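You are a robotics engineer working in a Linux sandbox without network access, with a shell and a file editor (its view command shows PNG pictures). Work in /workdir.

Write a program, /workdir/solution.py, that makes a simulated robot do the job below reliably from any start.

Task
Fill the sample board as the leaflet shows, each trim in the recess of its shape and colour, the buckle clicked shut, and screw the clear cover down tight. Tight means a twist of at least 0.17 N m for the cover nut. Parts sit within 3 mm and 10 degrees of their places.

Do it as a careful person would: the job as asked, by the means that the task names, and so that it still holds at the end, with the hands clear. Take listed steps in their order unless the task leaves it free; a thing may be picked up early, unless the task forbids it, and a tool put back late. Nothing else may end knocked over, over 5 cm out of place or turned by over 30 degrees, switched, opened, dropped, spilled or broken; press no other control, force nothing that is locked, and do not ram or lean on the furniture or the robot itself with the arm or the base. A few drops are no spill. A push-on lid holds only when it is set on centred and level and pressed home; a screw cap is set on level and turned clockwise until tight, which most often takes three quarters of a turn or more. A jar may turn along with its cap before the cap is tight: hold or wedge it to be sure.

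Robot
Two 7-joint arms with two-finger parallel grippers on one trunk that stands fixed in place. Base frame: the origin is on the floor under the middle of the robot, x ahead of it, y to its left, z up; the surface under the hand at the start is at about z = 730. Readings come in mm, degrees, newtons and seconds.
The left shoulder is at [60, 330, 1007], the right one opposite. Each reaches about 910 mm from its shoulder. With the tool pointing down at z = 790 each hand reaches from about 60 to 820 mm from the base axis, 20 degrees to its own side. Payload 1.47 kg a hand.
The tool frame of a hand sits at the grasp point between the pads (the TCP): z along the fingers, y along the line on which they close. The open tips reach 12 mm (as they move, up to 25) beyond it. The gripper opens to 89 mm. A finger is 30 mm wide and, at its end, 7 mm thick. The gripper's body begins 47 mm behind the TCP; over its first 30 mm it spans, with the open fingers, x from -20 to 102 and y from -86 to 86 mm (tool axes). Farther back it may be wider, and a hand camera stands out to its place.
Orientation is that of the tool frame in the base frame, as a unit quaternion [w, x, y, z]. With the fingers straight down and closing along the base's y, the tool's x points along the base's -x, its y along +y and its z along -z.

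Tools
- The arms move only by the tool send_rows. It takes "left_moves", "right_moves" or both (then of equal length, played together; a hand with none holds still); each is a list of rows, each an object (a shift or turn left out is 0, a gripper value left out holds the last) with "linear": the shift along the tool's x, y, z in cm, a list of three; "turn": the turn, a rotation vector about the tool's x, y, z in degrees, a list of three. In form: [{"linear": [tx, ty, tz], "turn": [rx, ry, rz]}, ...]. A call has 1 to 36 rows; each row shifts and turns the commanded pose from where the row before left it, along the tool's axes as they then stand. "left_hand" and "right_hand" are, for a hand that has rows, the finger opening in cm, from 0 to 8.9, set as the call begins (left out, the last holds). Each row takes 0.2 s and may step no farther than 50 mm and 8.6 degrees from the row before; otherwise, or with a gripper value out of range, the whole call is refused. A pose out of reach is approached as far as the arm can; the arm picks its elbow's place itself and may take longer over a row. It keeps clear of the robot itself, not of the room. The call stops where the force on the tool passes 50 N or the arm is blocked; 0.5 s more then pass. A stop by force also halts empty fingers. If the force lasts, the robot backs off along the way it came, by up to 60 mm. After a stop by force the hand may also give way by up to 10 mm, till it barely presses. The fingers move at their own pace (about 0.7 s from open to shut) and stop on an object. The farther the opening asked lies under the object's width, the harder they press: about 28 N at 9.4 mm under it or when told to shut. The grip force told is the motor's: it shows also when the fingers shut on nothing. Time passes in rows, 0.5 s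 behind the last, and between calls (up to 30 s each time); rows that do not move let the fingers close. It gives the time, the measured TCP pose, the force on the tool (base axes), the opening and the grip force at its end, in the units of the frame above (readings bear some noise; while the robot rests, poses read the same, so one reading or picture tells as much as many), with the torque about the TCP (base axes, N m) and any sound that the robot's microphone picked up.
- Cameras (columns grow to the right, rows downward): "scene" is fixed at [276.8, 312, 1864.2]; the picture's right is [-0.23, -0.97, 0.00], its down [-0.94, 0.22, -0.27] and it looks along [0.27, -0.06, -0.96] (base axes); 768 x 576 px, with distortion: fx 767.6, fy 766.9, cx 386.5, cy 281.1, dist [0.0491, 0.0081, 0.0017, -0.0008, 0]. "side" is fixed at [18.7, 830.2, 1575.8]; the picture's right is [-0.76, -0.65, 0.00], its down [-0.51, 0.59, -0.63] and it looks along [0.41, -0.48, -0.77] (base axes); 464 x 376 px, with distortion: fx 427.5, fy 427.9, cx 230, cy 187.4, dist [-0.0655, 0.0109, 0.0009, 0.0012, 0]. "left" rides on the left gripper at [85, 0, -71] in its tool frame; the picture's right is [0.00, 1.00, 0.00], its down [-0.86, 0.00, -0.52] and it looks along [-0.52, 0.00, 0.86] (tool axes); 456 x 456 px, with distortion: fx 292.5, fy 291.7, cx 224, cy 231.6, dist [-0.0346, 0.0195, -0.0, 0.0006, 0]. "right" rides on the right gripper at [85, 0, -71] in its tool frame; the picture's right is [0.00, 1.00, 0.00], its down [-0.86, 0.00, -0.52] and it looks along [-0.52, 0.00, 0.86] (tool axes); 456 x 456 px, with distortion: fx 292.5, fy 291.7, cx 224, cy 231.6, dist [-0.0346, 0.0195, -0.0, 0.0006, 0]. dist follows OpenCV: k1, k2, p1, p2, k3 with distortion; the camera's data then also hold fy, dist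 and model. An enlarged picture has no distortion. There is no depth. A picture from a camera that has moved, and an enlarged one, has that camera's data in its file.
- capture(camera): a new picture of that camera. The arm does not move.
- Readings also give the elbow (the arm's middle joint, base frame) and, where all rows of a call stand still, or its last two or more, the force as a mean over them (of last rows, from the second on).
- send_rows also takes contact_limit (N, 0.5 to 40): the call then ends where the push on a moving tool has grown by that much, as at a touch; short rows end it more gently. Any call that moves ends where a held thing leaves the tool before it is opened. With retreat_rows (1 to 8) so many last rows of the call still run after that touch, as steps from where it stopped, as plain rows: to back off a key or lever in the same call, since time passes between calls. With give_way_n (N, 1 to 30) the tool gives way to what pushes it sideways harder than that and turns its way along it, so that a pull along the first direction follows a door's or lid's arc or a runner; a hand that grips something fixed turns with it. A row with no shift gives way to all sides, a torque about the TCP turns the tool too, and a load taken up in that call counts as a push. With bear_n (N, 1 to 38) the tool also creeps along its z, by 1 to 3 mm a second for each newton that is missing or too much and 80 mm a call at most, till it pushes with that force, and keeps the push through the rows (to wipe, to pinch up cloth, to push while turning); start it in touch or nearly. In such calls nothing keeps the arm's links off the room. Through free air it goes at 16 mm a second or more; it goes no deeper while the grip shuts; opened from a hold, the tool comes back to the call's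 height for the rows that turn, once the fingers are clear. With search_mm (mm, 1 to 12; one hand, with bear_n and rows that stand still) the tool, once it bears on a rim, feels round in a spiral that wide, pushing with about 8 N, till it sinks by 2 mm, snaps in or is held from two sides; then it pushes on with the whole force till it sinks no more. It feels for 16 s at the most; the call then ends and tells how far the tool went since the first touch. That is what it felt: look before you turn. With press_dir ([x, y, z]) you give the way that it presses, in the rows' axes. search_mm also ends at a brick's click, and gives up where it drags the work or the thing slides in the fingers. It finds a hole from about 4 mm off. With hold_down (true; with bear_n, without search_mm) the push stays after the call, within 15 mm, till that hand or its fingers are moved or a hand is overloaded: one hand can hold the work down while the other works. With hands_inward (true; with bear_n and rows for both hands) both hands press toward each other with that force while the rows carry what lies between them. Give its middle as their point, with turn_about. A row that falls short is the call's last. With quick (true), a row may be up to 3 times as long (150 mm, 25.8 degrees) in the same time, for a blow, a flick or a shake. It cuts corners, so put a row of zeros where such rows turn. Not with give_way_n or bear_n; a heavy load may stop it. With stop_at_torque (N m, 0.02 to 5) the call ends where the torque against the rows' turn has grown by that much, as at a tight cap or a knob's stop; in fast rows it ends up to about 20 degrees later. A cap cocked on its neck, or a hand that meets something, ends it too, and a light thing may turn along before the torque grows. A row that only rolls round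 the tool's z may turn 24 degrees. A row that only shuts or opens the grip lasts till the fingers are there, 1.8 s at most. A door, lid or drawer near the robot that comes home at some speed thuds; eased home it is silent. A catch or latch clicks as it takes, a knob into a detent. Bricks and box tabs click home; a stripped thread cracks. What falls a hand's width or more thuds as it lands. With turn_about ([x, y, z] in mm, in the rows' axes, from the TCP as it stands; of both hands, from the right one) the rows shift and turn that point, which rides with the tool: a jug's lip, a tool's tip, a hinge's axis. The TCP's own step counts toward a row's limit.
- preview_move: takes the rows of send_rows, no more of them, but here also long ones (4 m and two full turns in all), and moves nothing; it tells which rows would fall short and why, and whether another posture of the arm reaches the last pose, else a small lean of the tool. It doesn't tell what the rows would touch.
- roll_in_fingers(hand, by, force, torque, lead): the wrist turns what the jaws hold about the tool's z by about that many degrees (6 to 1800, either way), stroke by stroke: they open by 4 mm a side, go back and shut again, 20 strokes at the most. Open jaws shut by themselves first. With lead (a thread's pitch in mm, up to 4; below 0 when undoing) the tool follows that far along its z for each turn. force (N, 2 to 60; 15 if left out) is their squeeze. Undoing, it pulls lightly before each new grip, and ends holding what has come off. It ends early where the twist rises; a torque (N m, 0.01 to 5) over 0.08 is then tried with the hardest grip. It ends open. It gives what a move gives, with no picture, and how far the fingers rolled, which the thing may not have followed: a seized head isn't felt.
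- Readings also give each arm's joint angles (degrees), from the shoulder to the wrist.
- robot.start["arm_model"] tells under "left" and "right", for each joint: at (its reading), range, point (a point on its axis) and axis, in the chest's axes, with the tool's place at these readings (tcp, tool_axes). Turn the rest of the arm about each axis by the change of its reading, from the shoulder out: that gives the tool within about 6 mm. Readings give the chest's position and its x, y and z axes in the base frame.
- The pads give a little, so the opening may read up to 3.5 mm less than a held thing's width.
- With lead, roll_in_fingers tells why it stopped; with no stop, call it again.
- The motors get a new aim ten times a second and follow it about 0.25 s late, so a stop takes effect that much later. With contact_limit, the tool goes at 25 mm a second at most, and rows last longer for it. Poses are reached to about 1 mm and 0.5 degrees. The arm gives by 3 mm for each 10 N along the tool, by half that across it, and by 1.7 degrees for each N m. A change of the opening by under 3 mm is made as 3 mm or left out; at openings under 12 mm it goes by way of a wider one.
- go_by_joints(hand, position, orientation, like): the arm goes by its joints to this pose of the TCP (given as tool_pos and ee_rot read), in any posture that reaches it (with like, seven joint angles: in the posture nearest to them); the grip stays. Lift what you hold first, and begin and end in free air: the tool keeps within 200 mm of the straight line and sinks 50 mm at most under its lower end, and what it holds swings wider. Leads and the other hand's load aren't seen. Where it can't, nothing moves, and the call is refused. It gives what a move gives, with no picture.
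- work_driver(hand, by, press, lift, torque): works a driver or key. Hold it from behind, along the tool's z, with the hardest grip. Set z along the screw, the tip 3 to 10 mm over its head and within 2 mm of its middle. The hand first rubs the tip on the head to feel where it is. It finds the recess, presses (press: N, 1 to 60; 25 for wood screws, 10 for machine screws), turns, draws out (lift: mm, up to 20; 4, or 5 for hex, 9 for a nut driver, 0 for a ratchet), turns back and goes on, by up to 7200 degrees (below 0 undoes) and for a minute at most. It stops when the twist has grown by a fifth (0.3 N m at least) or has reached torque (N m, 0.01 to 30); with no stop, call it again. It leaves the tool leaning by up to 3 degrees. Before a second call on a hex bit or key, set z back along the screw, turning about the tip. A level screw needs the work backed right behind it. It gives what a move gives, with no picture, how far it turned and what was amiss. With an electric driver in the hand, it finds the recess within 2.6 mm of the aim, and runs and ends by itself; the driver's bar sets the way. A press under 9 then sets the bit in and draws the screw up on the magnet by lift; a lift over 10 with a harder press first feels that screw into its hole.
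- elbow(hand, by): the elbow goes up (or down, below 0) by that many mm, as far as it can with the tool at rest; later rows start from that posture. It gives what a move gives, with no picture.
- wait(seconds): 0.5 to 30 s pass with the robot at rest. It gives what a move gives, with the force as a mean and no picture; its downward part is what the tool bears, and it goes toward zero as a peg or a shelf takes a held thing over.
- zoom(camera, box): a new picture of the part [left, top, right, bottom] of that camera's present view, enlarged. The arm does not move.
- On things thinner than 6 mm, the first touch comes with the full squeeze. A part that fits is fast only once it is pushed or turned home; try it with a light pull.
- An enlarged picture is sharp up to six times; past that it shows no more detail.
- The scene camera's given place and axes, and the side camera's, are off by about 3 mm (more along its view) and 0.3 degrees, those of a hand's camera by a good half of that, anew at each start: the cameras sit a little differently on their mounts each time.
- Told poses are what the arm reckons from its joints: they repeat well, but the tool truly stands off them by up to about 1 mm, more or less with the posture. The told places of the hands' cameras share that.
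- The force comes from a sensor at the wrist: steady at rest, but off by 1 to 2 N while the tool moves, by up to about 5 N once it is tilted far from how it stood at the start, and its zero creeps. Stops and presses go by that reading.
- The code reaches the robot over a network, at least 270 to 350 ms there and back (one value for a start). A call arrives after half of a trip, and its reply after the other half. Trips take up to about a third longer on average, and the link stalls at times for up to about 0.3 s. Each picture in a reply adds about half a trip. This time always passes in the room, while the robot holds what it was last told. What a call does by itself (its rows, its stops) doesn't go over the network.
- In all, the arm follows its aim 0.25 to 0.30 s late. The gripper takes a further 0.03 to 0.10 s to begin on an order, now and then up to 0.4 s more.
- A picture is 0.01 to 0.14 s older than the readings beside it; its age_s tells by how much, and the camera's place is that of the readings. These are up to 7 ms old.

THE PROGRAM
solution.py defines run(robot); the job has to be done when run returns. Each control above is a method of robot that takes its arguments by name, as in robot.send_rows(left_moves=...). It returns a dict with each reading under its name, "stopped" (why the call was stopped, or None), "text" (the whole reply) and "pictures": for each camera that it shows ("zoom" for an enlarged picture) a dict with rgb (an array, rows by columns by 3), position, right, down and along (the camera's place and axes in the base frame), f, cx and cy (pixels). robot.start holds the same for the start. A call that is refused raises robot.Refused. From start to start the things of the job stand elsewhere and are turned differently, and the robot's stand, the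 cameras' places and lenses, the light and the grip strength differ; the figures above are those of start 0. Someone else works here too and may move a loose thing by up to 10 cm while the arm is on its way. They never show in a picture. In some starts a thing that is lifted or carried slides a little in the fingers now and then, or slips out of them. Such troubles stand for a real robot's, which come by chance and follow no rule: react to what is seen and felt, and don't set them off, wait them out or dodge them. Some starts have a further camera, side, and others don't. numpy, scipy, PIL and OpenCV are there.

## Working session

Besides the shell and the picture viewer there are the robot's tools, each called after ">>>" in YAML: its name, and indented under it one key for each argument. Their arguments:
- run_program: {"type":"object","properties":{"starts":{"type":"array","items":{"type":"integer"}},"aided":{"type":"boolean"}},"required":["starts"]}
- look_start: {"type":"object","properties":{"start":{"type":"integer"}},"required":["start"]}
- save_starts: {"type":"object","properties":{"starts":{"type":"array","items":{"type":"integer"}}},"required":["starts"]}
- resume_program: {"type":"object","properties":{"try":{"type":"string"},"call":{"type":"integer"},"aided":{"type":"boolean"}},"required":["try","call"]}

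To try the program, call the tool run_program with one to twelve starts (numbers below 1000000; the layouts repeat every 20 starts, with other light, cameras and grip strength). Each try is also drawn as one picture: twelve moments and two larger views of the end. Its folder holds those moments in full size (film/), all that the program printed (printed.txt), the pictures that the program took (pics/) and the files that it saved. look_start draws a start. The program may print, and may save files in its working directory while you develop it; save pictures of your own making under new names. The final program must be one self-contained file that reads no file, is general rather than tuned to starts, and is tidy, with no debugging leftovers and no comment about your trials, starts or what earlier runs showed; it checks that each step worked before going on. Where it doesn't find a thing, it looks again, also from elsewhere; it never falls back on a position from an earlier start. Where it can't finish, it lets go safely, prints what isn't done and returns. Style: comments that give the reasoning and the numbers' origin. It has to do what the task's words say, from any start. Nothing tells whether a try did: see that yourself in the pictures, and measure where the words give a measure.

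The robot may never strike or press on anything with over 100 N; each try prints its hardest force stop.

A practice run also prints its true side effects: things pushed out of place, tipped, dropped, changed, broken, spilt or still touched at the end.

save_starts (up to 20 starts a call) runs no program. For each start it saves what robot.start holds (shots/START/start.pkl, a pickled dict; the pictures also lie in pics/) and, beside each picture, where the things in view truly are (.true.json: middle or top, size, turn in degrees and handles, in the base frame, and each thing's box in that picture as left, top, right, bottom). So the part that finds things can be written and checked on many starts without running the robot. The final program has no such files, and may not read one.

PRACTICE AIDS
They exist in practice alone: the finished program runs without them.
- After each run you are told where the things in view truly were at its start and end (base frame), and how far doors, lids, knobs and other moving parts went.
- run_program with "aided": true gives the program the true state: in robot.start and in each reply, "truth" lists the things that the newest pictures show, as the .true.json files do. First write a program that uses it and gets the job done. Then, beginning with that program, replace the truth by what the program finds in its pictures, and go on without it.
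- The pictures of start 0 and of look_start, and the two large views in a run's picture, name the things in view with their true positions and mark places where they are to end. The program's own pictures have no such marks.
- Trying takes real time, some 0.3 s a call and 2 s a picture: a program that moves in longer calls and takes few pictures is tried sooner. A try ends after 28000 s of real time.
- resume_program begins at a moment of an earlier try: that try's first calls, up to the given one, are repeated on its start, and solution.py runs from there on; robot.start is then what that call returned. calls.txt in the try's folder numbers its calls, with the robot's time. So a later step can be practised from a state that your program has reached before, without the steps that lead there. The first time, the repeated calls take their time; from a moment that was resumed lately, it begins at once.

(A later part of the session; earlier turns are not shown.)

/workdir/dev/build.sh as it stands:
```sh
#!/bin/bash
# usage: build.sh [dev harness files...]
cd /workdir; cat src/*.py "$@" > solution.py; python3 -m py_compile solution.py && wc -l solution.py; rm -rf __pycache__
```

```bash
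cd /workdir && cat dev/h1.py && dev/build.sh dev/h1.py
```

```text
# ---- dev harness
import pickle, time, os, traceback, sys, functools
np.set_printoptions(precision=2,suppress=True,linewidth=200)
class H: spent={}; f=None; t0=time.time(); n=0; truth={}; clock=0; depth=0; calls=0; job=None
def log(*a):
    if H.f is None: H.f=open('log.txt','w')
    print(f'{H.calls:4d} {H.clock:5.0f}'+' '*H.depth,*a,file=H.f,flush=True)
def show(pose): return 'None' if pose is None else f'{pose[:3,3]} yaw {wrap(yaw_of(pose)):.1f} tilt {tilt_of(pose):.1f}'
def vs_truth(thing,pose):
    if not H.truth or thing.shape in (NUT,PLUG,COVER): return ''
    m=apply(pose,thing.shape.middle); t=min(H.truth,key=lambda t:norm(np.array(t['centre'])-(0,0,730)-m))
    return f"truth err {m-t['centre']+(0,0,730)} {wrap(yaw_of(pose)-t['yaw']+(90 if thing.shape is SOCKET else 0),180):.0f} tilt {t['tilt']}"
class Spy:
    def __init__(s,robot): s.r=robot; s.start=robot.start; s.Refused=robot.Refused
    def __getattr__(s,k):
        def call(**kw):
            t=time.time()
            try: r=getattr(s.r,k)(**kw)
            except s.Refused as e: log('!! REFUSED',k,e); raise
            H.spent[k]=H.spent.get(k,0)+time.time()-t; H.last=r; H.calls+=1; H.clock=r.get('clock',H.clock)
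            if k=='zoom' and r.get('truth'): H.truth=r['truth'] if isinstance(r['truth'],list) else r['truth']['things']
            for l in r['text'].splitlines():
                if 'heard' in l: log('!!',l)
            known=('clock','left_','right_','left joints','right joints','chest','heard','stopped','picture','stops so far')
            odd=[l for l in r['text'].splitlines() if l.strip() and not l.startswith(known)]
            if odd and k=='send_rows' and not r.get('stopped'): log('!! text',odd)
            if r.get('stopped') and not ('contact_limit' in kw or 'stop_at_torque' in kw) or 'left the' in str(r.get('stopped')) or 'passed its limit' in str(r.get('stopped')): log('!! stopped',k,r['stopped'])
            return r
        return call
def hook(cls,name,after=None,before=None):
    f=getattr(cls,name)
    def g(*a,**k):
        b=before(*a,**k) if before else None
        try: r=f(*a,**k)
        except Setback as e:
            if not hasattr(e,"logged"):
                e.logged=1; log('!! SETBACK in',name,e,sups())
                if name=='pass_over': log('!! goal',show(a[2]),'at',show(a[1].pose),a[1].joints)
            raise
        if after: after(r,b,*a,**k)
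        return r
    setattr(cls,name,g)
def keepview(v,b,s,*a,**k):
    H.n+=1; v.n=H.n; os.makedirs('views',exist_ok=True)
    pickle.dump(dict(rgb=cv2.imencode('.png',v.rgb)[1],pose=v.pose,focal=v.focal,centre=v.centre,blind=np.packbits(v.blind),table=v.table,tool=getattr(s,'pose',None),gap=getattr(s,'gap',None),held=s.hold.pose if getattr(s,'hold',None) else None,board=H.job.bench.board,rack=H.job.bench.rack,truth=H.truth,poses={t.name:t.pose for t in H.job.bench.known()}),open(f'views/{H.n}.pkl','wb'))
Arm.force=property(lambda s:np.array(H.last.get(s.side+'_wrist_force',(0,0,0))))
_best_of=best_of; H.sup=[]
def best_of(fits):
    f=_best_of(fits); fr=sys._getframe(1).f_code.co_name
    if fr not in ('likeliest','<listcomp>'): H.sup.append(round(float(f.support),2))
    return f
def sups(): s,H.sup=H.sup,[]; return f'sup {s[-4:]} view {H.n}'
_print=print
def print(*a,**k):
    _print(*a,**k)
    if 'file' not in k and str(a[0]).strip(): log('!! PRINT',*a)
hook(Arm,'look',keepview); hook(Camera,'overview',lambda v,b,s,n: keepview(v,b,s) if n==3 else None)
hook(Arm,'calibrate',lambda r,b,s: log('cal',s.side,round(r,2),s.camera.error[:3,3]))
hook(Arm,'raise_elbow',lambda r,b,s: log('elbow',b.round(),'->',s.joints.round()) if b is not s.joints and abs(s.joints[2])>30 else None,lambda s:s.joints)
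hook(Arm,'true_up',lambda r,b,s,*a: log('true up',rotation_of(inv(b)@s.camera.error)),lambda s,*a:s.camera.error)
hook(Handler,'__init__',lambda r,b,s,robot: setattr(H,'job',s))
hook(Bench,'recheck',lambda r,b,s,v: log('recheck lost',[t.name for t in b if t.pose is None],'board',s.board is not None),lambda s,v:s.known())
hook(Bench,'survey',lambda r,b,s,v: log('survey',show(s.board),'missing',[p.name for p in s.parts+[s.cover] if p.pose is None],sups()))
hook(Handler,'pass_over'); hook(Handler,'widen_gap',lambda r,b,s,t: log('!! widen',(inv(s.bench.board)@s.fitter.pose)[:3,3],s.fitter.force))
hook(Arm,'set_out',lambda r,b,s,g: log('set out',s.side,s.linkage.polar(s.pose).round(),s.joints.round()))
hook(Handler,'measure_board',lambda r,b,s: log('board',show(s.bench.board),sups()))
hook(Bench,'track_board',lambda r,b,s,*a: log('  track',apply(s.board@inv(b),H.job.fitter.pose[:3,3])-H.job.fitter.pose[:3,3],round(yaw_of(s.board)-yaw_of(b),2),sups()),lambda s,*a:s.board)
hook(Handler,'locate',lambda r,b,s,arm,t,V: log(' locate',t.name,show(t.pose),'moved',t.middle-b,vs_truth(t,t.pose),sups()),lambda s,arm,t,V:t.middle)
hook(Handler,'seize',lambda r,b,s,arm,t,g: log(' take',t.name,arm.side,g.kind,'polar',arm.linkage.polar(g.tool).round(),'gap',round(g.gap),round(g.width,1),arm.gap,H.last[arm.side+'_grip_force'],'N held',arm.hold.pose[:3,3],'F',arm.force,sups()))
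hook(Handler,'take'); hook(Handler,'put_aside',lambda r,b,s,arm,g: log(' aside',show(g)))
hook(Job,'slide_off_rim',lambda r,b,s,t: log('!! slide',r))
hook(Bench,'guess_place',lambda r,b,s,v,t: log('!! guess',t.name,show(r)))
hook(Planner,'mere_look',lambda r,b,s,t: log('!! mere look',t.name,show(t.pose)))
hook(Arm,'see_hold',lambda r,b,arm: log('  hold',(arm.hold.pose-b)[:3,3],rotation_of(arm.hold.pose@inv(b)),vs_truth(arm.hold.thing,arm.carried()),sups()),lambda arm:arm.hold.pose)
hook(Arm,'lower',lambda r,b,arm,pose,*a,**k: log('  lower',(inv(pose)@arm.carried())[:3,3],round(wrap(yaw_of(arm.carried())-yaw_of(pose)),1),'F',arm.force))
hook(Handler,'empty_hands',lambda r,b,s: log('emptied',b) if b else None,lambda s:[(a.hold.thing.name,a.gap) for a in s.arms if a.hold])
hook(Job,'is_seated',lambda r,b,s,t,*a: log('SEATED' if r else '!! NOT seated',t.name,show(inv(s.bench.board@t.seat)@t.pose),vs_truth(t,t.pose),sups()))
hook(Job,'plug_offset',lambda r,b,s: log('plug offset',round(r,2),'gap before',b,show(inv(s.bench.socket.pose)@s.bench.plug.pose),sups()),lambda s:(H.squeezed if hasattr(H,'squeezed') else None))
hook(Arm,'grip',None,lambda s,g: setattr(H,'squeezed',(s.gap,H.last.get(s.side+'_grip_force'),s.force)))
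hook(Job,'start_plug',lambda r,b,s,p: log('pushed',(inv(s.bench.socket.pose)@s.fitter.pose)[:3,3]-(38.3,0,0),s.fitter.force,s.fitter.stopped))
hook(Job,'measure_cover',lambda r,b,s: log('cover',show(s.bench.cover.pose),'rel',show(inv(s.bench.board)@s.bench.cover.pose),sups()))
hook(Job,'grip_nut',lambda r,b,s,n,roll: log('  nut',n.pose[:3,3]-(s.bench.board@n.seat)[:3,3],roll,'preload',round(r,2),s.fitter.gap,sups()))
hook(Job,'turn_nut',lambda r,b,s,*a: log('  turn',a,r,round(b-s.fitter.linkage.polar(s.fitter.pose)[3]),H.squeezed),lambda s,*a:s.fitter.linkage.polar(s.fitter.pose)[3])
hook(Job,'set_on_stud',lambda r,b,s,n: log('on stud',n.pose[:3,3]-(s.bench.board@n.seat)[:3,3],sups()))
for _n in ('seat_trim','shut_buckle','lay_cover','screw_down','check_trims'): hook(Job,_n,lambda r,b,s,*a,_n=_n: log('DONE',_n,*[t.name for t in a]) if _n!='seat_trim' else None)
_fit_in_recess=fit_in_recess
def fit_in_recess(V,shape,seat):
    f=_fit_in_recess(V,shape,seat)
    if sys._getframe(1).f_code.co_name=='check_trims': log('  check',show(inv(seat)@f.pose),round(f.support,2),sits_home(shape,inv(seat)@f.pose))
    return f
def prepare(job): pass
def run(robot):
    try:
        job=Job(Spy(robot)); prepare(job)
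        try: job.work()
        finally: job.finish()
    except Exception: log('!!',traceback.format_exc())
    log('real',round(time.time()-H.t0),{k:round(v) for k,v in H.spent.items()},'cpu',round(time.process_time()))
    _print(' '*3000)
2514 solution.py
```

```bash
cd /workdir && cat src/f_handler.py
```

```text
# ---------------------------------------------------------------- handling

class Handler:
    """Looks for things, takes them up and puts them down.

    A moving wrist's force reads up to 2 N off, so a touch is taken for one from 3 N on.
    """

    def __init__(self, robot):
        self.arms = [Arm(robot, side) for side in ("left", "right")]
        self.cameras = [Camera(robot, name) for name in ("scene", "side")
                        if name in robot.start["pictures"]]
        self.bench = Bench()
        self.ready = self.gap_widened = False

    @property
    def fitter(self):
        """The arm nearer to the board."""
        return self.arms[0]

    # ---- moving about

    def stand_back(self, but=None):
        for arm in self.arms:
            if arm is not but and apart(arm.aim, arm.rest) > 10:
                try:
                    self.pass_over(arm, arm.rest)
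                finally:
                    if arm.pose[2, 3] > 200:    # going by joints needs free air
                        arm.unfold(arm.rest)

    def travel(self, arm, goal, gap=None):
        """Go to a pose while the other arm rests.  A wound-up arm goes by way of its own rest."""
        unwind = arm.wound_up() and not arm.hold and apart(arm.aim, goal) > 150
        self.stand_back(but=None if unwind else arm)
        if apart(arm.aim, arm.rest) < 10:
            with suppress(arm.robot.Refused):
                arm.set_out(goal)
        self.pass_over(arm, goal, gap, low=bool(arm.hold) and arm.hold.thing in self.bench.parts)
        arm.raise_elbow()

    def pass_over(self, arm, goal, gap=None, low=False):
        """Go to a pose over all that is in the way."""
        passage = Passage(self.bench, arm, gap or arm.gap)
        route = passage.low_route(goal) if low else passage.high_route(goal)
        if gap is not None and route[0][2, 3] > arm.aim[2, 3] + 8:
            arm.move(route.pop(0))      # the fingers must not move while they are down among things
        # What slips at speed is flung, and a round thing then rolls far.
        pace = 40 if arm.hold is None else 12 if arm.hold.thing.shape.round else 23
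        if not arm.move(*route, goal, pace=pace, gap=gap) or norm((goal - arm.pose)[:3, 3]) > 6:
            arm.feel_hold()
            raise Setback(f"the {arm.side} hand did not get where it should")

    def hover(self, arm, tool):
        """A pose 45 mm back along the fingers, or higher where things stand in the way."""
        pose, heights = tool @ shift(z=-45), widen(self.bench.heights(), 10)
        room = self.bench.headroom(heights, apply(pose, hand_points(round(arm.gap))))
        return shift(z=max(8 - room, 0)) @ pose

    def squarely(self, pose, yaws):
        """The hand straight down at a pose, at the one of two yaws that is easiest on the wrist."""
        return min((pose @ turn(z=yaw) @ DOWN for yaw in yaws),
                   key=lambda tool: abs(self.fitter.linkage.polar(tool)[3] - 180))

    # ---- looking

    def get_ready(self):
        """Find how the cameras sit on their mounts, and which arm has the board at hand."""
        bench, scene = self.bench, self.cameras[0]
        for arm in self.arms:
            plain = arm.calibrate() > 0.85
            arm.unfold(arm.rest)
            if not plain:
                arm.calibrate()     # now against another background
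        self.survey()
        self.arms.sort(key=lambda arm: norm(bench.board[:2, 3] - arm.linkage.shoulder))
        # The board, measured by the hand, shows how far the scene camera's told pose is off.
        view = scene.look(bench.board[:3, 3], 200)
        as_told = refine([view], BOARD, bench.board, (9, 9, 4, 0, 0, 3), 4.0)
        self.fitter.true_up(self.measure_board(), bench.board)
        if as_told.support > 0.5:
            scene.error = scene.error @ inv(view.pose) @ bench.board @ inv(as_told.pose) @ view.pose
        for thing in bench.known():
            thing.forget()
        self.ready = True

    def overviews(self):
        """Pictures of the table: from the fixed cameras, then from each hand as it sweeps round."""
        for camera in self.cameras:
            yield camera.overview(3)
        for arm in self.arms:
            inward = -np.sign(arm.linkage.shoulder[1])
            for heading, distance in ((-20, 400), (15, 330), (50, 400), (35, 580), (5, 560)):
                station = arm.linkage.from_polar(inward * heading, distance, 230, 180)
                self.travel(arm, station, WIDE_OPEN)
                yield arm.look()

    def survey(self, wanted=None):
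        """See what has moved, and go on looking until the board and a wanted thing are found."""
        bench = self.bench
        self.stand_back()
        for count, view in enumerate(self.overviews()):
            if count == 0:
                bench.recheck(view)
            bench.survey(view)
            if not bench.is_laid_out():
                continue
            if wanted and wanted.pose is None and wanted is not bench.cover:
                wanted.pose = bench.guess_place(view, wanted)
            if wanted is None or wanted.pose is not None:
                return
        if not bench.is_laid_out():
            raise Setback("the board or the rack is nowhere to be seen")
        wanted.not_at.clear()
        raise Setback(f"the {wanted.name} is nowhere to be seen")

    def two_views(self, arm, tool, point, radius, gap=None, leaving=False):
        """Pictures of a place from two rolls of the wrist, 70 degrees apart, which give depth."""
        aside = tool @ turn(z=70 if arm.linkage.polar(tool)[3] > 180 else -70)
        views = []
        for pose in (tool, aside) if leaving else (aside, tool):
            self.travel(arm, self.hover(arm, pose), gap)
            views.append(arm.look(point, radius))
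        return views

    def wide_views(self, pose, height):
        """Pictures of a large thing from two opposite sides, in which the camera's tilt cancels."""
        arm, views = self.fitter, []
        for roll in (270, 90) if arm.wrist > 180 else (90, 270):
            self.travel(arm, arm.over(pose, height, roll), WIDE_OPEN)
            views.append(arm.look())
        return views

    def measure_board(self):
        """Measure the whole board with the fitter's camera; gives the pictures."""
        board = shift(z=-self.bench.board[2, 3]) @ self.bench.board
        views = self.wide_views(board, 190)
        fits = [refine_around([view], BOARD, board, 12, (9, 9, 1, 0, 0, 3), 3.0) for view in views]
        if min(fit.support for fit in fits) < 0.55:
            raise Setback("the board is not where it was")
        self.bench.move_board(between(fits[0].pose, fits[1].pose, 0.5))
        return views

    def locate(self, arm, thing, views):
        """Find a thing's exact pose near where it should lie; in doubt, look from behind too."""
        def search(views):
            views = [view.without(others) for view in views]
            for view in views:
                view.slabs = [(hull(solid), solid[:, 2].max()) for solid in bench.slabs()]
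            return find_nearby(views, shape, thing.colour, thing.pose)

        bench, shape = self.bench, thing.shape
        others = [solid for other in bench.known(thing) for solid in other.solids
                  if other.top > thing.middle[2] and other in bench.parts]
        fit = search(views)
        behind = arm.over(thing.pose, 30, np.clip((arm.wrist + 180) % 360, 20, 340))
        if fit.support < 0.62 and arm.reaches(behind):
            views = views + self.two_views(arm, behind, thing.middle, shape.radius + 35, 70)
            fit = best_of([fit, search(views)])
        # The picture on a recess's floor may pass for a thing, but only for one sunk in the board.
        lowest = BOARD_TOP - RECESS_DEPTH if bench.over_board(fit.pose[:3, 3], shape.radius) else 0
        if fit.support < 0.52 or apply(fit.pose, shape.points)[:, 2].min() < lowest - 3:
            thing.lose()
        thing.pose = fit.pose
        bench.guess_clutter([thing.points])
        if shape is TOGGLE and not overturned(thing):
            thing.pose = cross_hole(views, thing.pose)

    # ---- taking and putting down

    def seize(self, arm, thing, grasp):
        """Come down round a thing, see that it is still there, and shut the jaws."""
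        shape = KNOB if thing.shape is COVER else thing.shape
        height = np.ptp(apply(thing.pose, shape.points)[:, 2])
        self.travel(arm, shift(z=height + 8) @ grasp.tool, grasp.gap)
        arm.move(grasp.tool, pace=4, contact_limit=4)
        if arm.pose[2, 3] > grasp.tool[2, 3] + 2.5:
            raise Setback(f"the fingers met something beside the {thing.name}")
        view = arm.look(apply(thing.pose, shape.middle), shape.radius + 6)
        freedom = (3, 3, 0.2, 0, 0, 0 if shape.round else 3)
        fit = refine_around([view], shape, thing.pose, 2, freedom, 1.0)
        if fit.support < 0.35:      # between the fingers it lies in deep shade
            thing.lose()
        arm.grip(0)
        arm.hold = Hold(thing, squared(shape, inv(arm.pose) @ fit.pose), grasp.width)

    def take(self, arm, thing, grasp):
        self.seize(arm, thing, grasp)
        thing.placed = thing.done = False
        thing.not_at.clear()
        arm.rise(15, pace=5)
        arm.feel_hold()

    def put_aside(self, arm, goal):
        thing = arm.hold.thing
        self.travel(arm, shift(z=15) @ arm.bringing(goal))
        arm.lower(goal)
        arm.release()
        arm.rise(30)
        # It settles into its nearest rest; it is measured again before it is taken.
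        rest = 90 * round(tilt_of(goal) / 90) if thing.shape.round else 0
        yaw = bearing(goal[:3, 2]) if rest else yaw_of(goal)
        thing.pose = thing.shape.resting(*thing.middle[:2], 0, yaw, rest)

    def fetch(self, thing, seat):
        """Get a thing into the fitter's hand, held so that it can go to a place on the board.

        Gives that place, turned half round if this suits the wrist better and looks the same.
        """
        bench, planner = self.bench, Planner(self.bench, *self.arms)
        measured, seen_closely = None, False
        for _ in range(20):
            arm, part, grasp, goal = planner.next_carry(thing, bench.board @ seat, seen_closely)
            part.failed.append(grasp.tool)      # stays on the list if a setback comes between
            if measured != (arm, part):         # a hand grasps only what its own camera measured
                radius = part.shape.radius + 20
                views = self.two_views(arm, grasp.tool, part.middle, radius, grasp.gap)
                self.locate(arm, part, views)
                part.failed.pop()
                measured, seen_closely = (arm, part), seen_closely or part is thing
                continue
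            if goal is None:
                part.failed.clear()
                part.lose("is where no hand can get at it")
            self.take(arm, part, grasp)
            part.failed.clear()
            if bench.over_board(goal[:3, 3]):
                return inv(bench.board) @ goal
            self.put_aside(arm, goal)
            measured = None
        raise Setback(f"the {thing.name} could not be got ready")

    def empty_hands(self):
        """Put down what a hand holds: the cover where it came from, a part on the bare table."""
        for arm in self.arms:
            if arm.hold is None:
                continue
            thing = arm.hold.thing
            if arm.gap > 1.5:       # otherwise the jaws have shut on nothing
                pose, spots = thing.pose, list(filter(arm.has_handy, self.bench.free_spots(thing)))
                if spots and thing.shape is not COVER:
                    pose = shift(*spots[0] - thing.middle[:2], -thing.floor) @ pose
                with suppress(Setback):
                    self.pass_over(arm, shift(z=20) @ arm.bringing(pose))
                    arm.rise(-25, pace=2, contact_limit=3)
                arm.grip(arm.gap + RELEASE)
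            thing.pose, arm.hold = arm.carried(), None
            thing.forget()

    def widen_gap(self, thing):
        """Push the board 25 mm from the rack, with shut fingers beside a thing between the two."""
        arm, board = self.fitter, self.bench.board
        y = apply(inv(board), thing.middle)[1]
        y = -np.sign(y) * max(thing.shape.radius + 25 - abs(y), 0)
        beside = board @ shift(BOARD_HALF[0] + 10, y, BOARD_TOP - 5 + tip_reach(0))
        tool = self.squarely(beside, (90, -90))
        self.travel(arm, shift(z=20) @ tool, 0)
        self.gap_widened = True     # once only: the board has to stay within 50 mm of its place
        if arm.move(tool, pace=3, contact_limit=3):
            arm.move(shift(*-27 * board[:3, 0]) @ tool, pace=3, contact_limit=12)
            arm.move(shift(*3 * board[:3, 0]) @ arm.aim)
```

```bash
cd /workdir && cat src/g_job.py
```

```text
# ---------------------------------------------------------------- the job

TRIES = 12          # setbacks after which a thing is given up
TIGHT = 0.19        # N m: the 0.17 that is asked, and 0.02 for the sensor's noise
NUT_GRIP = 6 + tip_reach(NUT.width)     # the TCP over a nut's foot, with the tips on its knurl
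NUT_GAP = 32        # the open jaws pass round a nut with 5 mm to spare


def is_over_seat(shape, off):
    """The task allows 3 mm and 10 degrees; a third of that is kept for errors of measurement."""
    return norm(off[:2, 3]) < 2 and abs(wrap(yaw_of(off), 180 if shape.round else 360)) < 6


def sits_home(shape, off):
    """Whether a trim is down in its recess.  On the rim, one side at least lies 3 mm too high."""
    highest = apply(off, shape.points * (1, 1, 0))[:, 2].max()
    return is_over_seat(shape, off) and highest < RECESS_DEPTH / 2 and tilt_of(off) < 6


def fit_in_recess(views, shape, seat):
    """A trim's pose in its recess or on the rim.  Glints on its bevels may mislead a first fit."""
    def fits_from(offsets, reach):
        return [refine(views, shape, shift(*offset) @ seat, freedom, reach, edges=proud_edges)
                for offset in offsets]

    freedom = (3, 3, 2, 6, 6, 0 if shape.round else 6)
    fits = fits_from([(0, 0, 0), (0, 0, 2)], 1.5)
    if best_of(fits).support < 0.65:
        fits += fits_from(arc(1, 0, 315, step=45), 1.0)
    return best_of(fits)


class Job(Handler):
    """The leaflet's steps.  Each one checks its own result and raises Setback if it is wanting."""

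    def __init__(self, robot):
        super().__init__(robot)
        bench = self.bench
        self.troubles = (Setback, robot.Refused)
        # For each thing, its step and what has to be done before it.
        self.steps = {trim: (self.seat_trim, []) for trim in bench.trims}
        self.steps[bench.plug] = self.shut_buckle, [bench.socket]
        self.steps[bench.cover] = self.lay_cover, bench.trims + [bench.plug]
        self.steps.update({nut: (self.screw_down, [bench.cover]) for nut in bench.nuts})

    def next_thing(self):
        for thing, (_, before) in self.steps.items():
            if not thing.done and thing.setbacks < TRIES and all(other.done for other in before):
                return thing
        return None

    def work(self):
        upset = True        # what is known of the bench cannot be trusted
        while thing := self.next_thing():
            step, _ = self.steps[thing]
            try:
                if not self.ready:
                    self.get_ready()
                if upset or thing.pose is None:
                    self.empty_hands()
                    self.survey(thing)
                if thing.setbacks and self.bench.in_gap(thing) and not self.gap_widened:
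                    self.widen_gap(thing)
                    self.survey(thing)
                step(thing)
                thing.done, upset = True, False
            except self.troubles as trouble:
                print(f"Setback with the {thing.name}: {trouble}.")
                thing.setbacks, upset = thing.setbacks + 1, True

    def finish(self):
        for tidy_up in (self.empty_hands, self.stand_back):
            with suppress(*self.troubles):
                tidy_up()
        undone = ", ".join(thing.name for thing in self.steps if not thing.done)
        print(f"Not done: {undone}." if undone else "The board is filled and its cover is tight.")

    # ---- the trims

    def is_seated(self, trim, tool=None):
        """Look closely at a trim in its recess or on it, from over the tool that has let it go."""
        arm, bench = self.fitter, self.bench
        trim.pose = bench.board @ trim.seat
        tool, gap = (arm.over(trim.pose, 30), 60) if tool is None else (tool, None)
        views = self.two_views(arm, tool, trim.middle, 60, gap, leaving=True)
        bench.track_board(views)
        seat = bench.board @ trim.seat
        fit = fit_in_recess(views, trim.shape, seat)
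        if fit.support < 0.58:      # an empty recess has under half of its trim's edges
            self.locate(arm, trim, views)
            return False
        trim.pose = cross_hole(views, fit.pose) if trim.shape is TOGGLE else fit.pose
        trim.placed = trim.done = sits_home(trim.shape, inv(seat) @ trim.pose)
        return trim.done

    def bring_over(self, seat):
        """Hold a thing over its place and measure both from there, so that errors cancel."""
        arm = self.fitter
        self.travel(arm, shift(z=18) @ arm.bringing(self.bench.board @ seat))
        view = arm.look(apply(self.bench.board @ seat, (0, 0, RECESS_DEPTH)), 70)
        self.bench.track_board([view], arm.hold.thing.shape.at(arm.carried()))
        arm.see_hold()

    def slide_off_rim(self, trim):
        """Move a trim that hangs on the rim toward its low side; True if it then sits."""
        arm, off = self.fitter, inv(self.bench.board @ trim.seat) @ trim.pose
        if not (is_over_seat(trim.shape, off) and tilt_of(off) > 2):
            return False
        # 1.3 mm is one and a half times the recess's play.
        downhill = shift(*1.3 * trim.pose[:2, 2] / norm(trim.pose[:2, 2]))
        for grasp in Planner(self.bench, *self.arms).with_room(trim, square_grasps(trim)):
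            if arm.reaches(grasp.tool):
                self.seize(arm, trim, grasp)
                arm.rise(1.2)       # the tips may bear 4 N on the board and would drag it along
                arm.move(downhill @ arm.aim @ turn(z=wrap(yaw_of(off), 180)), pace=0.5)
                arm.release()
                return self.is_seated(trim, arm.aim)
        return False

    def seat_trim(self, trim):
        arm, bench = self.fitter, self.bench
        self.uncover()
        if apart(trim.pose, bench.board @ trim.seat) < 3 and self.is_seated(trim):
            return
        for _ in range(3):
            trim.seat = self.fetch(trim, trim.seat)
            self.bring_over(trim.seat)
            # The rim stops it 3 mm up; finger tips that hold it low stop it on the way down.
            tips = inv(arm.hold.pose)[2, 3] - tip_reach(arm.gap)
            slack = np.clip(RECESS_DEPTH - tips / 2, 1.5, 2.4)
            arm.ease_in(bench.board @ trim.seat, 0.6, slack)
            arm.release()
            if self.is_seated(trim, arm.aim) or any(self.slide_off_rim(trim) for _ in range(2)):
                return
        raise Setback("it does not go into its recess")

    def check_trims(self):
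        """Later work may have disturbed a trim: look over them all, and closer where in doubt."""
        views, doubtful = self.measure_board(), []
        for trim in self.bench.trims:
            fit = fit_in_recess(views, trim.shape, trim.pose)
            if fit.support < 0.55 or not sits_home(trim.shape, inv(trim.pose) @ fit.pose):
                doubtful.append(trim)
        for trim in doubtful:
            trim.placed = trim.done = False
            self.seat_trim(trim)
        if doubtful:
            self.measure_board()

    # ---- the buckle

    def plug_offset(self):
        """Measure how far the plug's middle stands from the socket's."""
        arm, socket, plug = self.fitter, self.bench.socket, self.bench.plug
        buckle = socket.pose @ shift(15, 0, 5)
        tool = arm.over(buckle, 25, arm.wrist)
        views = self.two_views(arm, tool, buckle[:3, 3], 60, gap=70, leaving=True)
        self.bench.track_board(views)
        found = fit_in_recess(views, SOCKET, socket.pose)
        views = [view.without([apply(found.pose, SOCKET.points)], 0.3) for view in views]
        guesses = (found.pose @ shift(out) @ PLUG_HOME for out in range(0, 32, 2))
        fit = best_of(refine(views, PLUG, guess, (3, 1, 0.3, 0, 0, 3), 1.5, found.pose[:3, :3])
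                      for guess in guesses)
        if min(found.support, fit.support) < 0.5:
            plug.lose()
        plug.pose = fit.pose
        return (inv(found.pose) @ fit.pose)[0, 3]

    def start_plug(self, plug):
        """Lay the plug before the mouth, where the board sets its height, and slide it in."""
        arm, bench = self.fitter, self.bench
        before = bench.socket.seat @ shift(SOCKET_HALF + PLUG_HALF + 3, 0, RECESS_DEPTH)
        self.fetch(plug, before)
        self.bring_over(before)
        arm.lower(bench.board @ before, above=12)
        arm.release()
        # The edges of the half-shut fingers come down 4 mm behind its head and push it
        # until the prongs start to bend, 2.5 mm from home.
        behind = bench.board @ before @ shift(PLUG_HALF + FINGER_HALF + 4, 0, 2.5 + tip_reach(14))
        tool, way = self.squarely(behind, (0, 180)), 4 + apart(before, plug.seat) - 2.5
        self.travel(arm, shift(z=12) @ tool, 14)
        if not arm.move(tool, pace=4, contact_limit=4):
            raise Setback("the fingers met something behind the plug")
        arm.move(shift(*-way * behind[:3, 0]) @ tool, pace=3, contact_limit=3)
        plug.pose, plug.placed = bench.board @ plug.seat, True

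    def shut_buckle(self, plug):
        """A push would slide the light board away, so the jaws squeeze the buckle end to end."""
        def spanning(gap):
            """The finger at the socket's tail stays in place as the gap shrinks."""
            tool = socket.pose @ shift(gap / 2 - SOCKET_HALF, 0, RECESS_DEPTH + 2 + tip_reach(gap))
            return self.squarely(tool, (90, -90))

        arm, socket = self.fitter, self.bench.socket
        if not plug.placed:
            self.start_plug(plug)
        length = self.plug_offset() + SOCKET_HALF + PLUG_HALF
        shut = PLUG_HOME[0, 3] + SOCKET_HALF + PLUG_HALF
        if length > WIDE_OPEN - 6:
            plug.placed = False
            raise Setback("it did not enter the socket")
        self.travel(arm, shift(z=20) @ spanning(length), length + 8)
        if not arm.move(spanning(length), pace=3, contact_limit=5):
            raise Setback("the fingers met something beside the buckle")
        arm.sounds = ""
        for gap in np.arange(length, shut, -3):     # the gripper's smallest step
            arm.move(spanning(gap), gap=gap)
        arm.move(spanning(shut), gap=shut - SQUEEZE)
        arm.send([arm.aim] * 3)
        arm.grip(length + 8)
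        # Unless they catch, the prongs push the plug out again by 1 to 2.5 mm.
        if self.plug_offset() > PLUG_HOME[0, 3] + (1.0 if "snap" in arm.sounds else 0.35):
            raise Setback("the buckle did not click")
        self.is_seated(socket)      # if the squeeze has lifted it, its own step comes up again

    # ---- the cover

    def measure_cover(self):
        cover = self.bench.cover
        views = self.wide_views(cover.pose, 160)
        fit = plainer(*(refine_around(views, COVER, cover.pose, 10, freedom, 3.0)
                        for freedom in ((9, 9, 9, 0, 0, 5), ANY_WAY)))
        if fit.support < 0.5:
            cover.lose()
        cover.pose = fit.pose

    def carry_cover(self, goal):
        """Bring the cover 20 mm over a pose or its half turn, which looks the same; gives which."""
        def swing(way):
            first, last = (arm.linkage.polar(pose @ grasp) for pose in way)
            heading, _, _, roll = (last - first)[:4]
            return abs(heading + roll)

        arm, cover, width = self.fitter, self.bench.cover, KNOB.width
        self.measure_cover()
        # With the hand along the cover, its camera sees both long sides of the frame.
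        grasp = shift(z=KNOB.free + tip_reach(width)) @ DOWN
        ways = [(cover.pose @ turn(z=first), goal @ turn(z=last))
                for first, last in itertools.product((0, 180), repeat=2)]
        ways = [way for way in ways if all(arm.reaches(pose @ grasp) for pose in way)]
        if not ways:
            raise Setback("the hand cannot get at the cover's knob")
        cover.pose, goal = min(ways, key=swing)
        self.take(arm, cover, Grasp(cover.pose @ grasp, width, width + 16, "square"))
        self.travel(arm, shift(z=20) @ arm.bringing(goal))
        return goal

    def uncover(self):
        """A cover that has slipped onto the board goes back while there is work under it."""
        bench, arm = self.bench, self.fitter
        if bench.cover_came_from is not None and bench.covered():
            arm.lower(self.carry_cover(bench.cover_came_from))
            arm.release()

    def level_cover(self, seat):
        """Hold the cover level over its seat, even if it turns in the fingers; gives its goal."""
        arm, board = self.fitter, self.bench.board
        for _ in range(4):
            before = arm.hold.pose
            fit = refine([arm.see_hold()], BOARD, board, (3, 3, 0.3, 0, 0, 1))
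            goal = (fit.pose if fit.support > 0.6 else board) @ seat
            if norm(rotation_of(inv(before) @ arm.hold.pose)) < 2:      # 5 mm at its ends
                return goal
            self.travel(arm, shift(z=20) @ arm.bringing(goal))
        raise Setback("it keeps turning in the fingers")

    def lay_cover(self, cover):
        arm, bench = self.fitter, self.bench
        if not bench.covered():
            bench.cover_came_from = cover.pose
        self.check_trims()
        seat = inv(bench.board) @ self.carry_cover(bench.board @ cover.seat)
        # The studs' chamfers catch the holes from 1.9 mm off, which a turn of 0.65 degrees uses up.
        nudges = [turn(z=spin) for spin in (0, 0.5, -0.5, 0, 1, -1)]
        nudges += [shift(*aside) for aside in arc(1.5, 0, 270, step=90)]
        for nudge in nudges:
            goal = self.level_cover(seat)
            if arm.lower(goal @ nudge, above=STUD.height + 3) < 3:
                break
            arm.move(shift(z=20) @ arm.bringing(goal), pace=8)
        else:
            raise Setback("its holes do not find the studs")
        arm.release()
        self.measure_cover()
        # Hung on one stud, its middle would lie 6 mm too high and it would tilt by 2 degrees.
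        off = inv(goal) @ cover.pose
        if norm(off[:2, 3]) > 4 or off[2, 3] > 3.5 or tilt_of(off) > 1.2:
            raise Setback("it does not lie on the posts")
        cover.placed = True

    # ---- the nuts

    def set_on_stud(self, nut):
        arm, bench = self.fitter, self.bench
        seat = self.fetch(nut, nut.seat)
        stud = bench.board @ seat @ shift(z=-COVER_THICK)
        self.travel(arm, arm.bringing(stud @ shift(z=STUD.height + 22)))    # the stud still shows
        view = arm.look(apply(stud, STUD.middle), 20)
        fit = refine_around([view], STUD, stud, 4, (3, 3, 0.3, 0, 0, 0), 1.0)
        if fit.support < 0.45:
            raise Setback("its stud is not where it was")
        arm.see_hold()
        if not arm.ease_in(fit.pose @ shift(z=THREAD_START), step=1.0, slack=3, above=8, push=6):
            raise Setback("it does not go over its stud")
        arm.rise(-3, pace=1, contact_limit=6)
        arm.release()
        nut.placed = True

    def free_rolls(self, nut):
        """The longest range of the wrist's roll over a nut in which the hand meets nothing."""
        def is_free(roll):
            hand = apply(self.fitter.over(nut.pose, NUT_GRIP, roll), hand_points(NUT_GAP))
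            return self.bench.headroom(heights, hand) > 0

        heights, rolls = widen(self.bench.heights(nut), 5), range(335, 34, -10)
        ranges = [list(group) for free, group in itertools.groupby(rolls, is_free) if free]
        if max(map(len, ranges), default=0) < 9:    # tightening takes strokes of 80 degrees
            raise Setback("there is no room to turn it")
        return max(ranges, key=len)

    def grip_nut(self, nut, roll):
        """Wind the open hand back, measure the nut and grip it on its axis.

        Gives the twist that the mere grip puts on it.
        """
        arm, views = self.fitter, []
        for stop in (roll - 70, roll):
            arm.roll(arm.wrist - stop)
            views.append(arm.look(nut.middle, 22))
        guesses = (shift(*nut.pose[:3, 3] + (0, 0, z)) for z in (0, -2, 2, 4))
        fit = best_of(refine(views, NUT, guess, (3, 3, 3, 0, 0, 0)) for guess in guesses)
        if fit.support < 0.5:
            nut.lose()
        nut.pose = fit.pose
        arm.move(arm.over(nut.pose, NUT_GRIP, roll))
        at_rest = arm.moment[2]
        arm.grip(NUT.width - SQUEEZE)
        return arm.moment[2] - at_rest

    def turn_nut(self, angle, pace, torque):
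        """Turn the gripped nut and let go; True if the twist rose by that torque on the way."""
        arm = self.fitter
        stopped = not arm.roll(angle, pace, stop_at_torque=float(torque))
        resisted = stopped and "torque" in arm.stopped
        arm.grip(NUT_GAP)
        return resisted

    def screw_down(self, nut):
        arm = self.fitter
        if not nut.placed:
            self.set_on_stud(nut)
        first, *_, last = self.free_rolls(nut)
        around = arm.over(nut.pose, NUT_GRIP, np.clip(arm.wrist, last, first))
        if apart(arm.aim, around) > 10 or abs(wrap(yaw_of(arm.aim) - yaw_of(around))) > 10:
            self.travel(arm, shift(z=20) @ around, NUT_GAP)
        if not arm.move(around, pace=4, gap=NUT_GAP, contact_limit=5):
            raise Setback("the fingers met something beside it")
        seat = self.bench.board @ nut.seat
        # From the thread's start it is 5.5 turns down to the cover; ten are allowed for.
        for _ in range(10 * 360 // (first - last)):
            self.grip_nut(nut, first)
            height = nut.pose[2, 3] - seat[2, 3]
            if height > 4:
                arm.rise(-1.2)      # the arm's give makes this 4 N, for the thread to take
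            # Running free, it takes under 0.04 N m.
            if not self.turn_nut(first - last, 20, 0.08):
                continue
            if height > 2.5:
                print(f"The {nut.name} binds too early; turning it back.")
                self.grip_nut(nut, last + 70)
                self.turn_nut(last + 70 - first, 20, 0.3)
                continue
            # The pads slip on the knurl near 0.26 N m, which keeps the thread from harm.
            self.grip_nut(nut, first)
            self.turn_nut(80, 4, 0.3)
            # A fresh grip and a slow turn then prove that it bears the twist that is asked.
            preload = self.grip_nut(nut, first)
            if self.turn_nut(60, 2, max(TIGHT - preload, 0.05)):
                return
        raise Setback("it does not come tight")


def run(robot):
    job = Job(robot)
    try:
        job.work()
    finally:
        job.finish()
```

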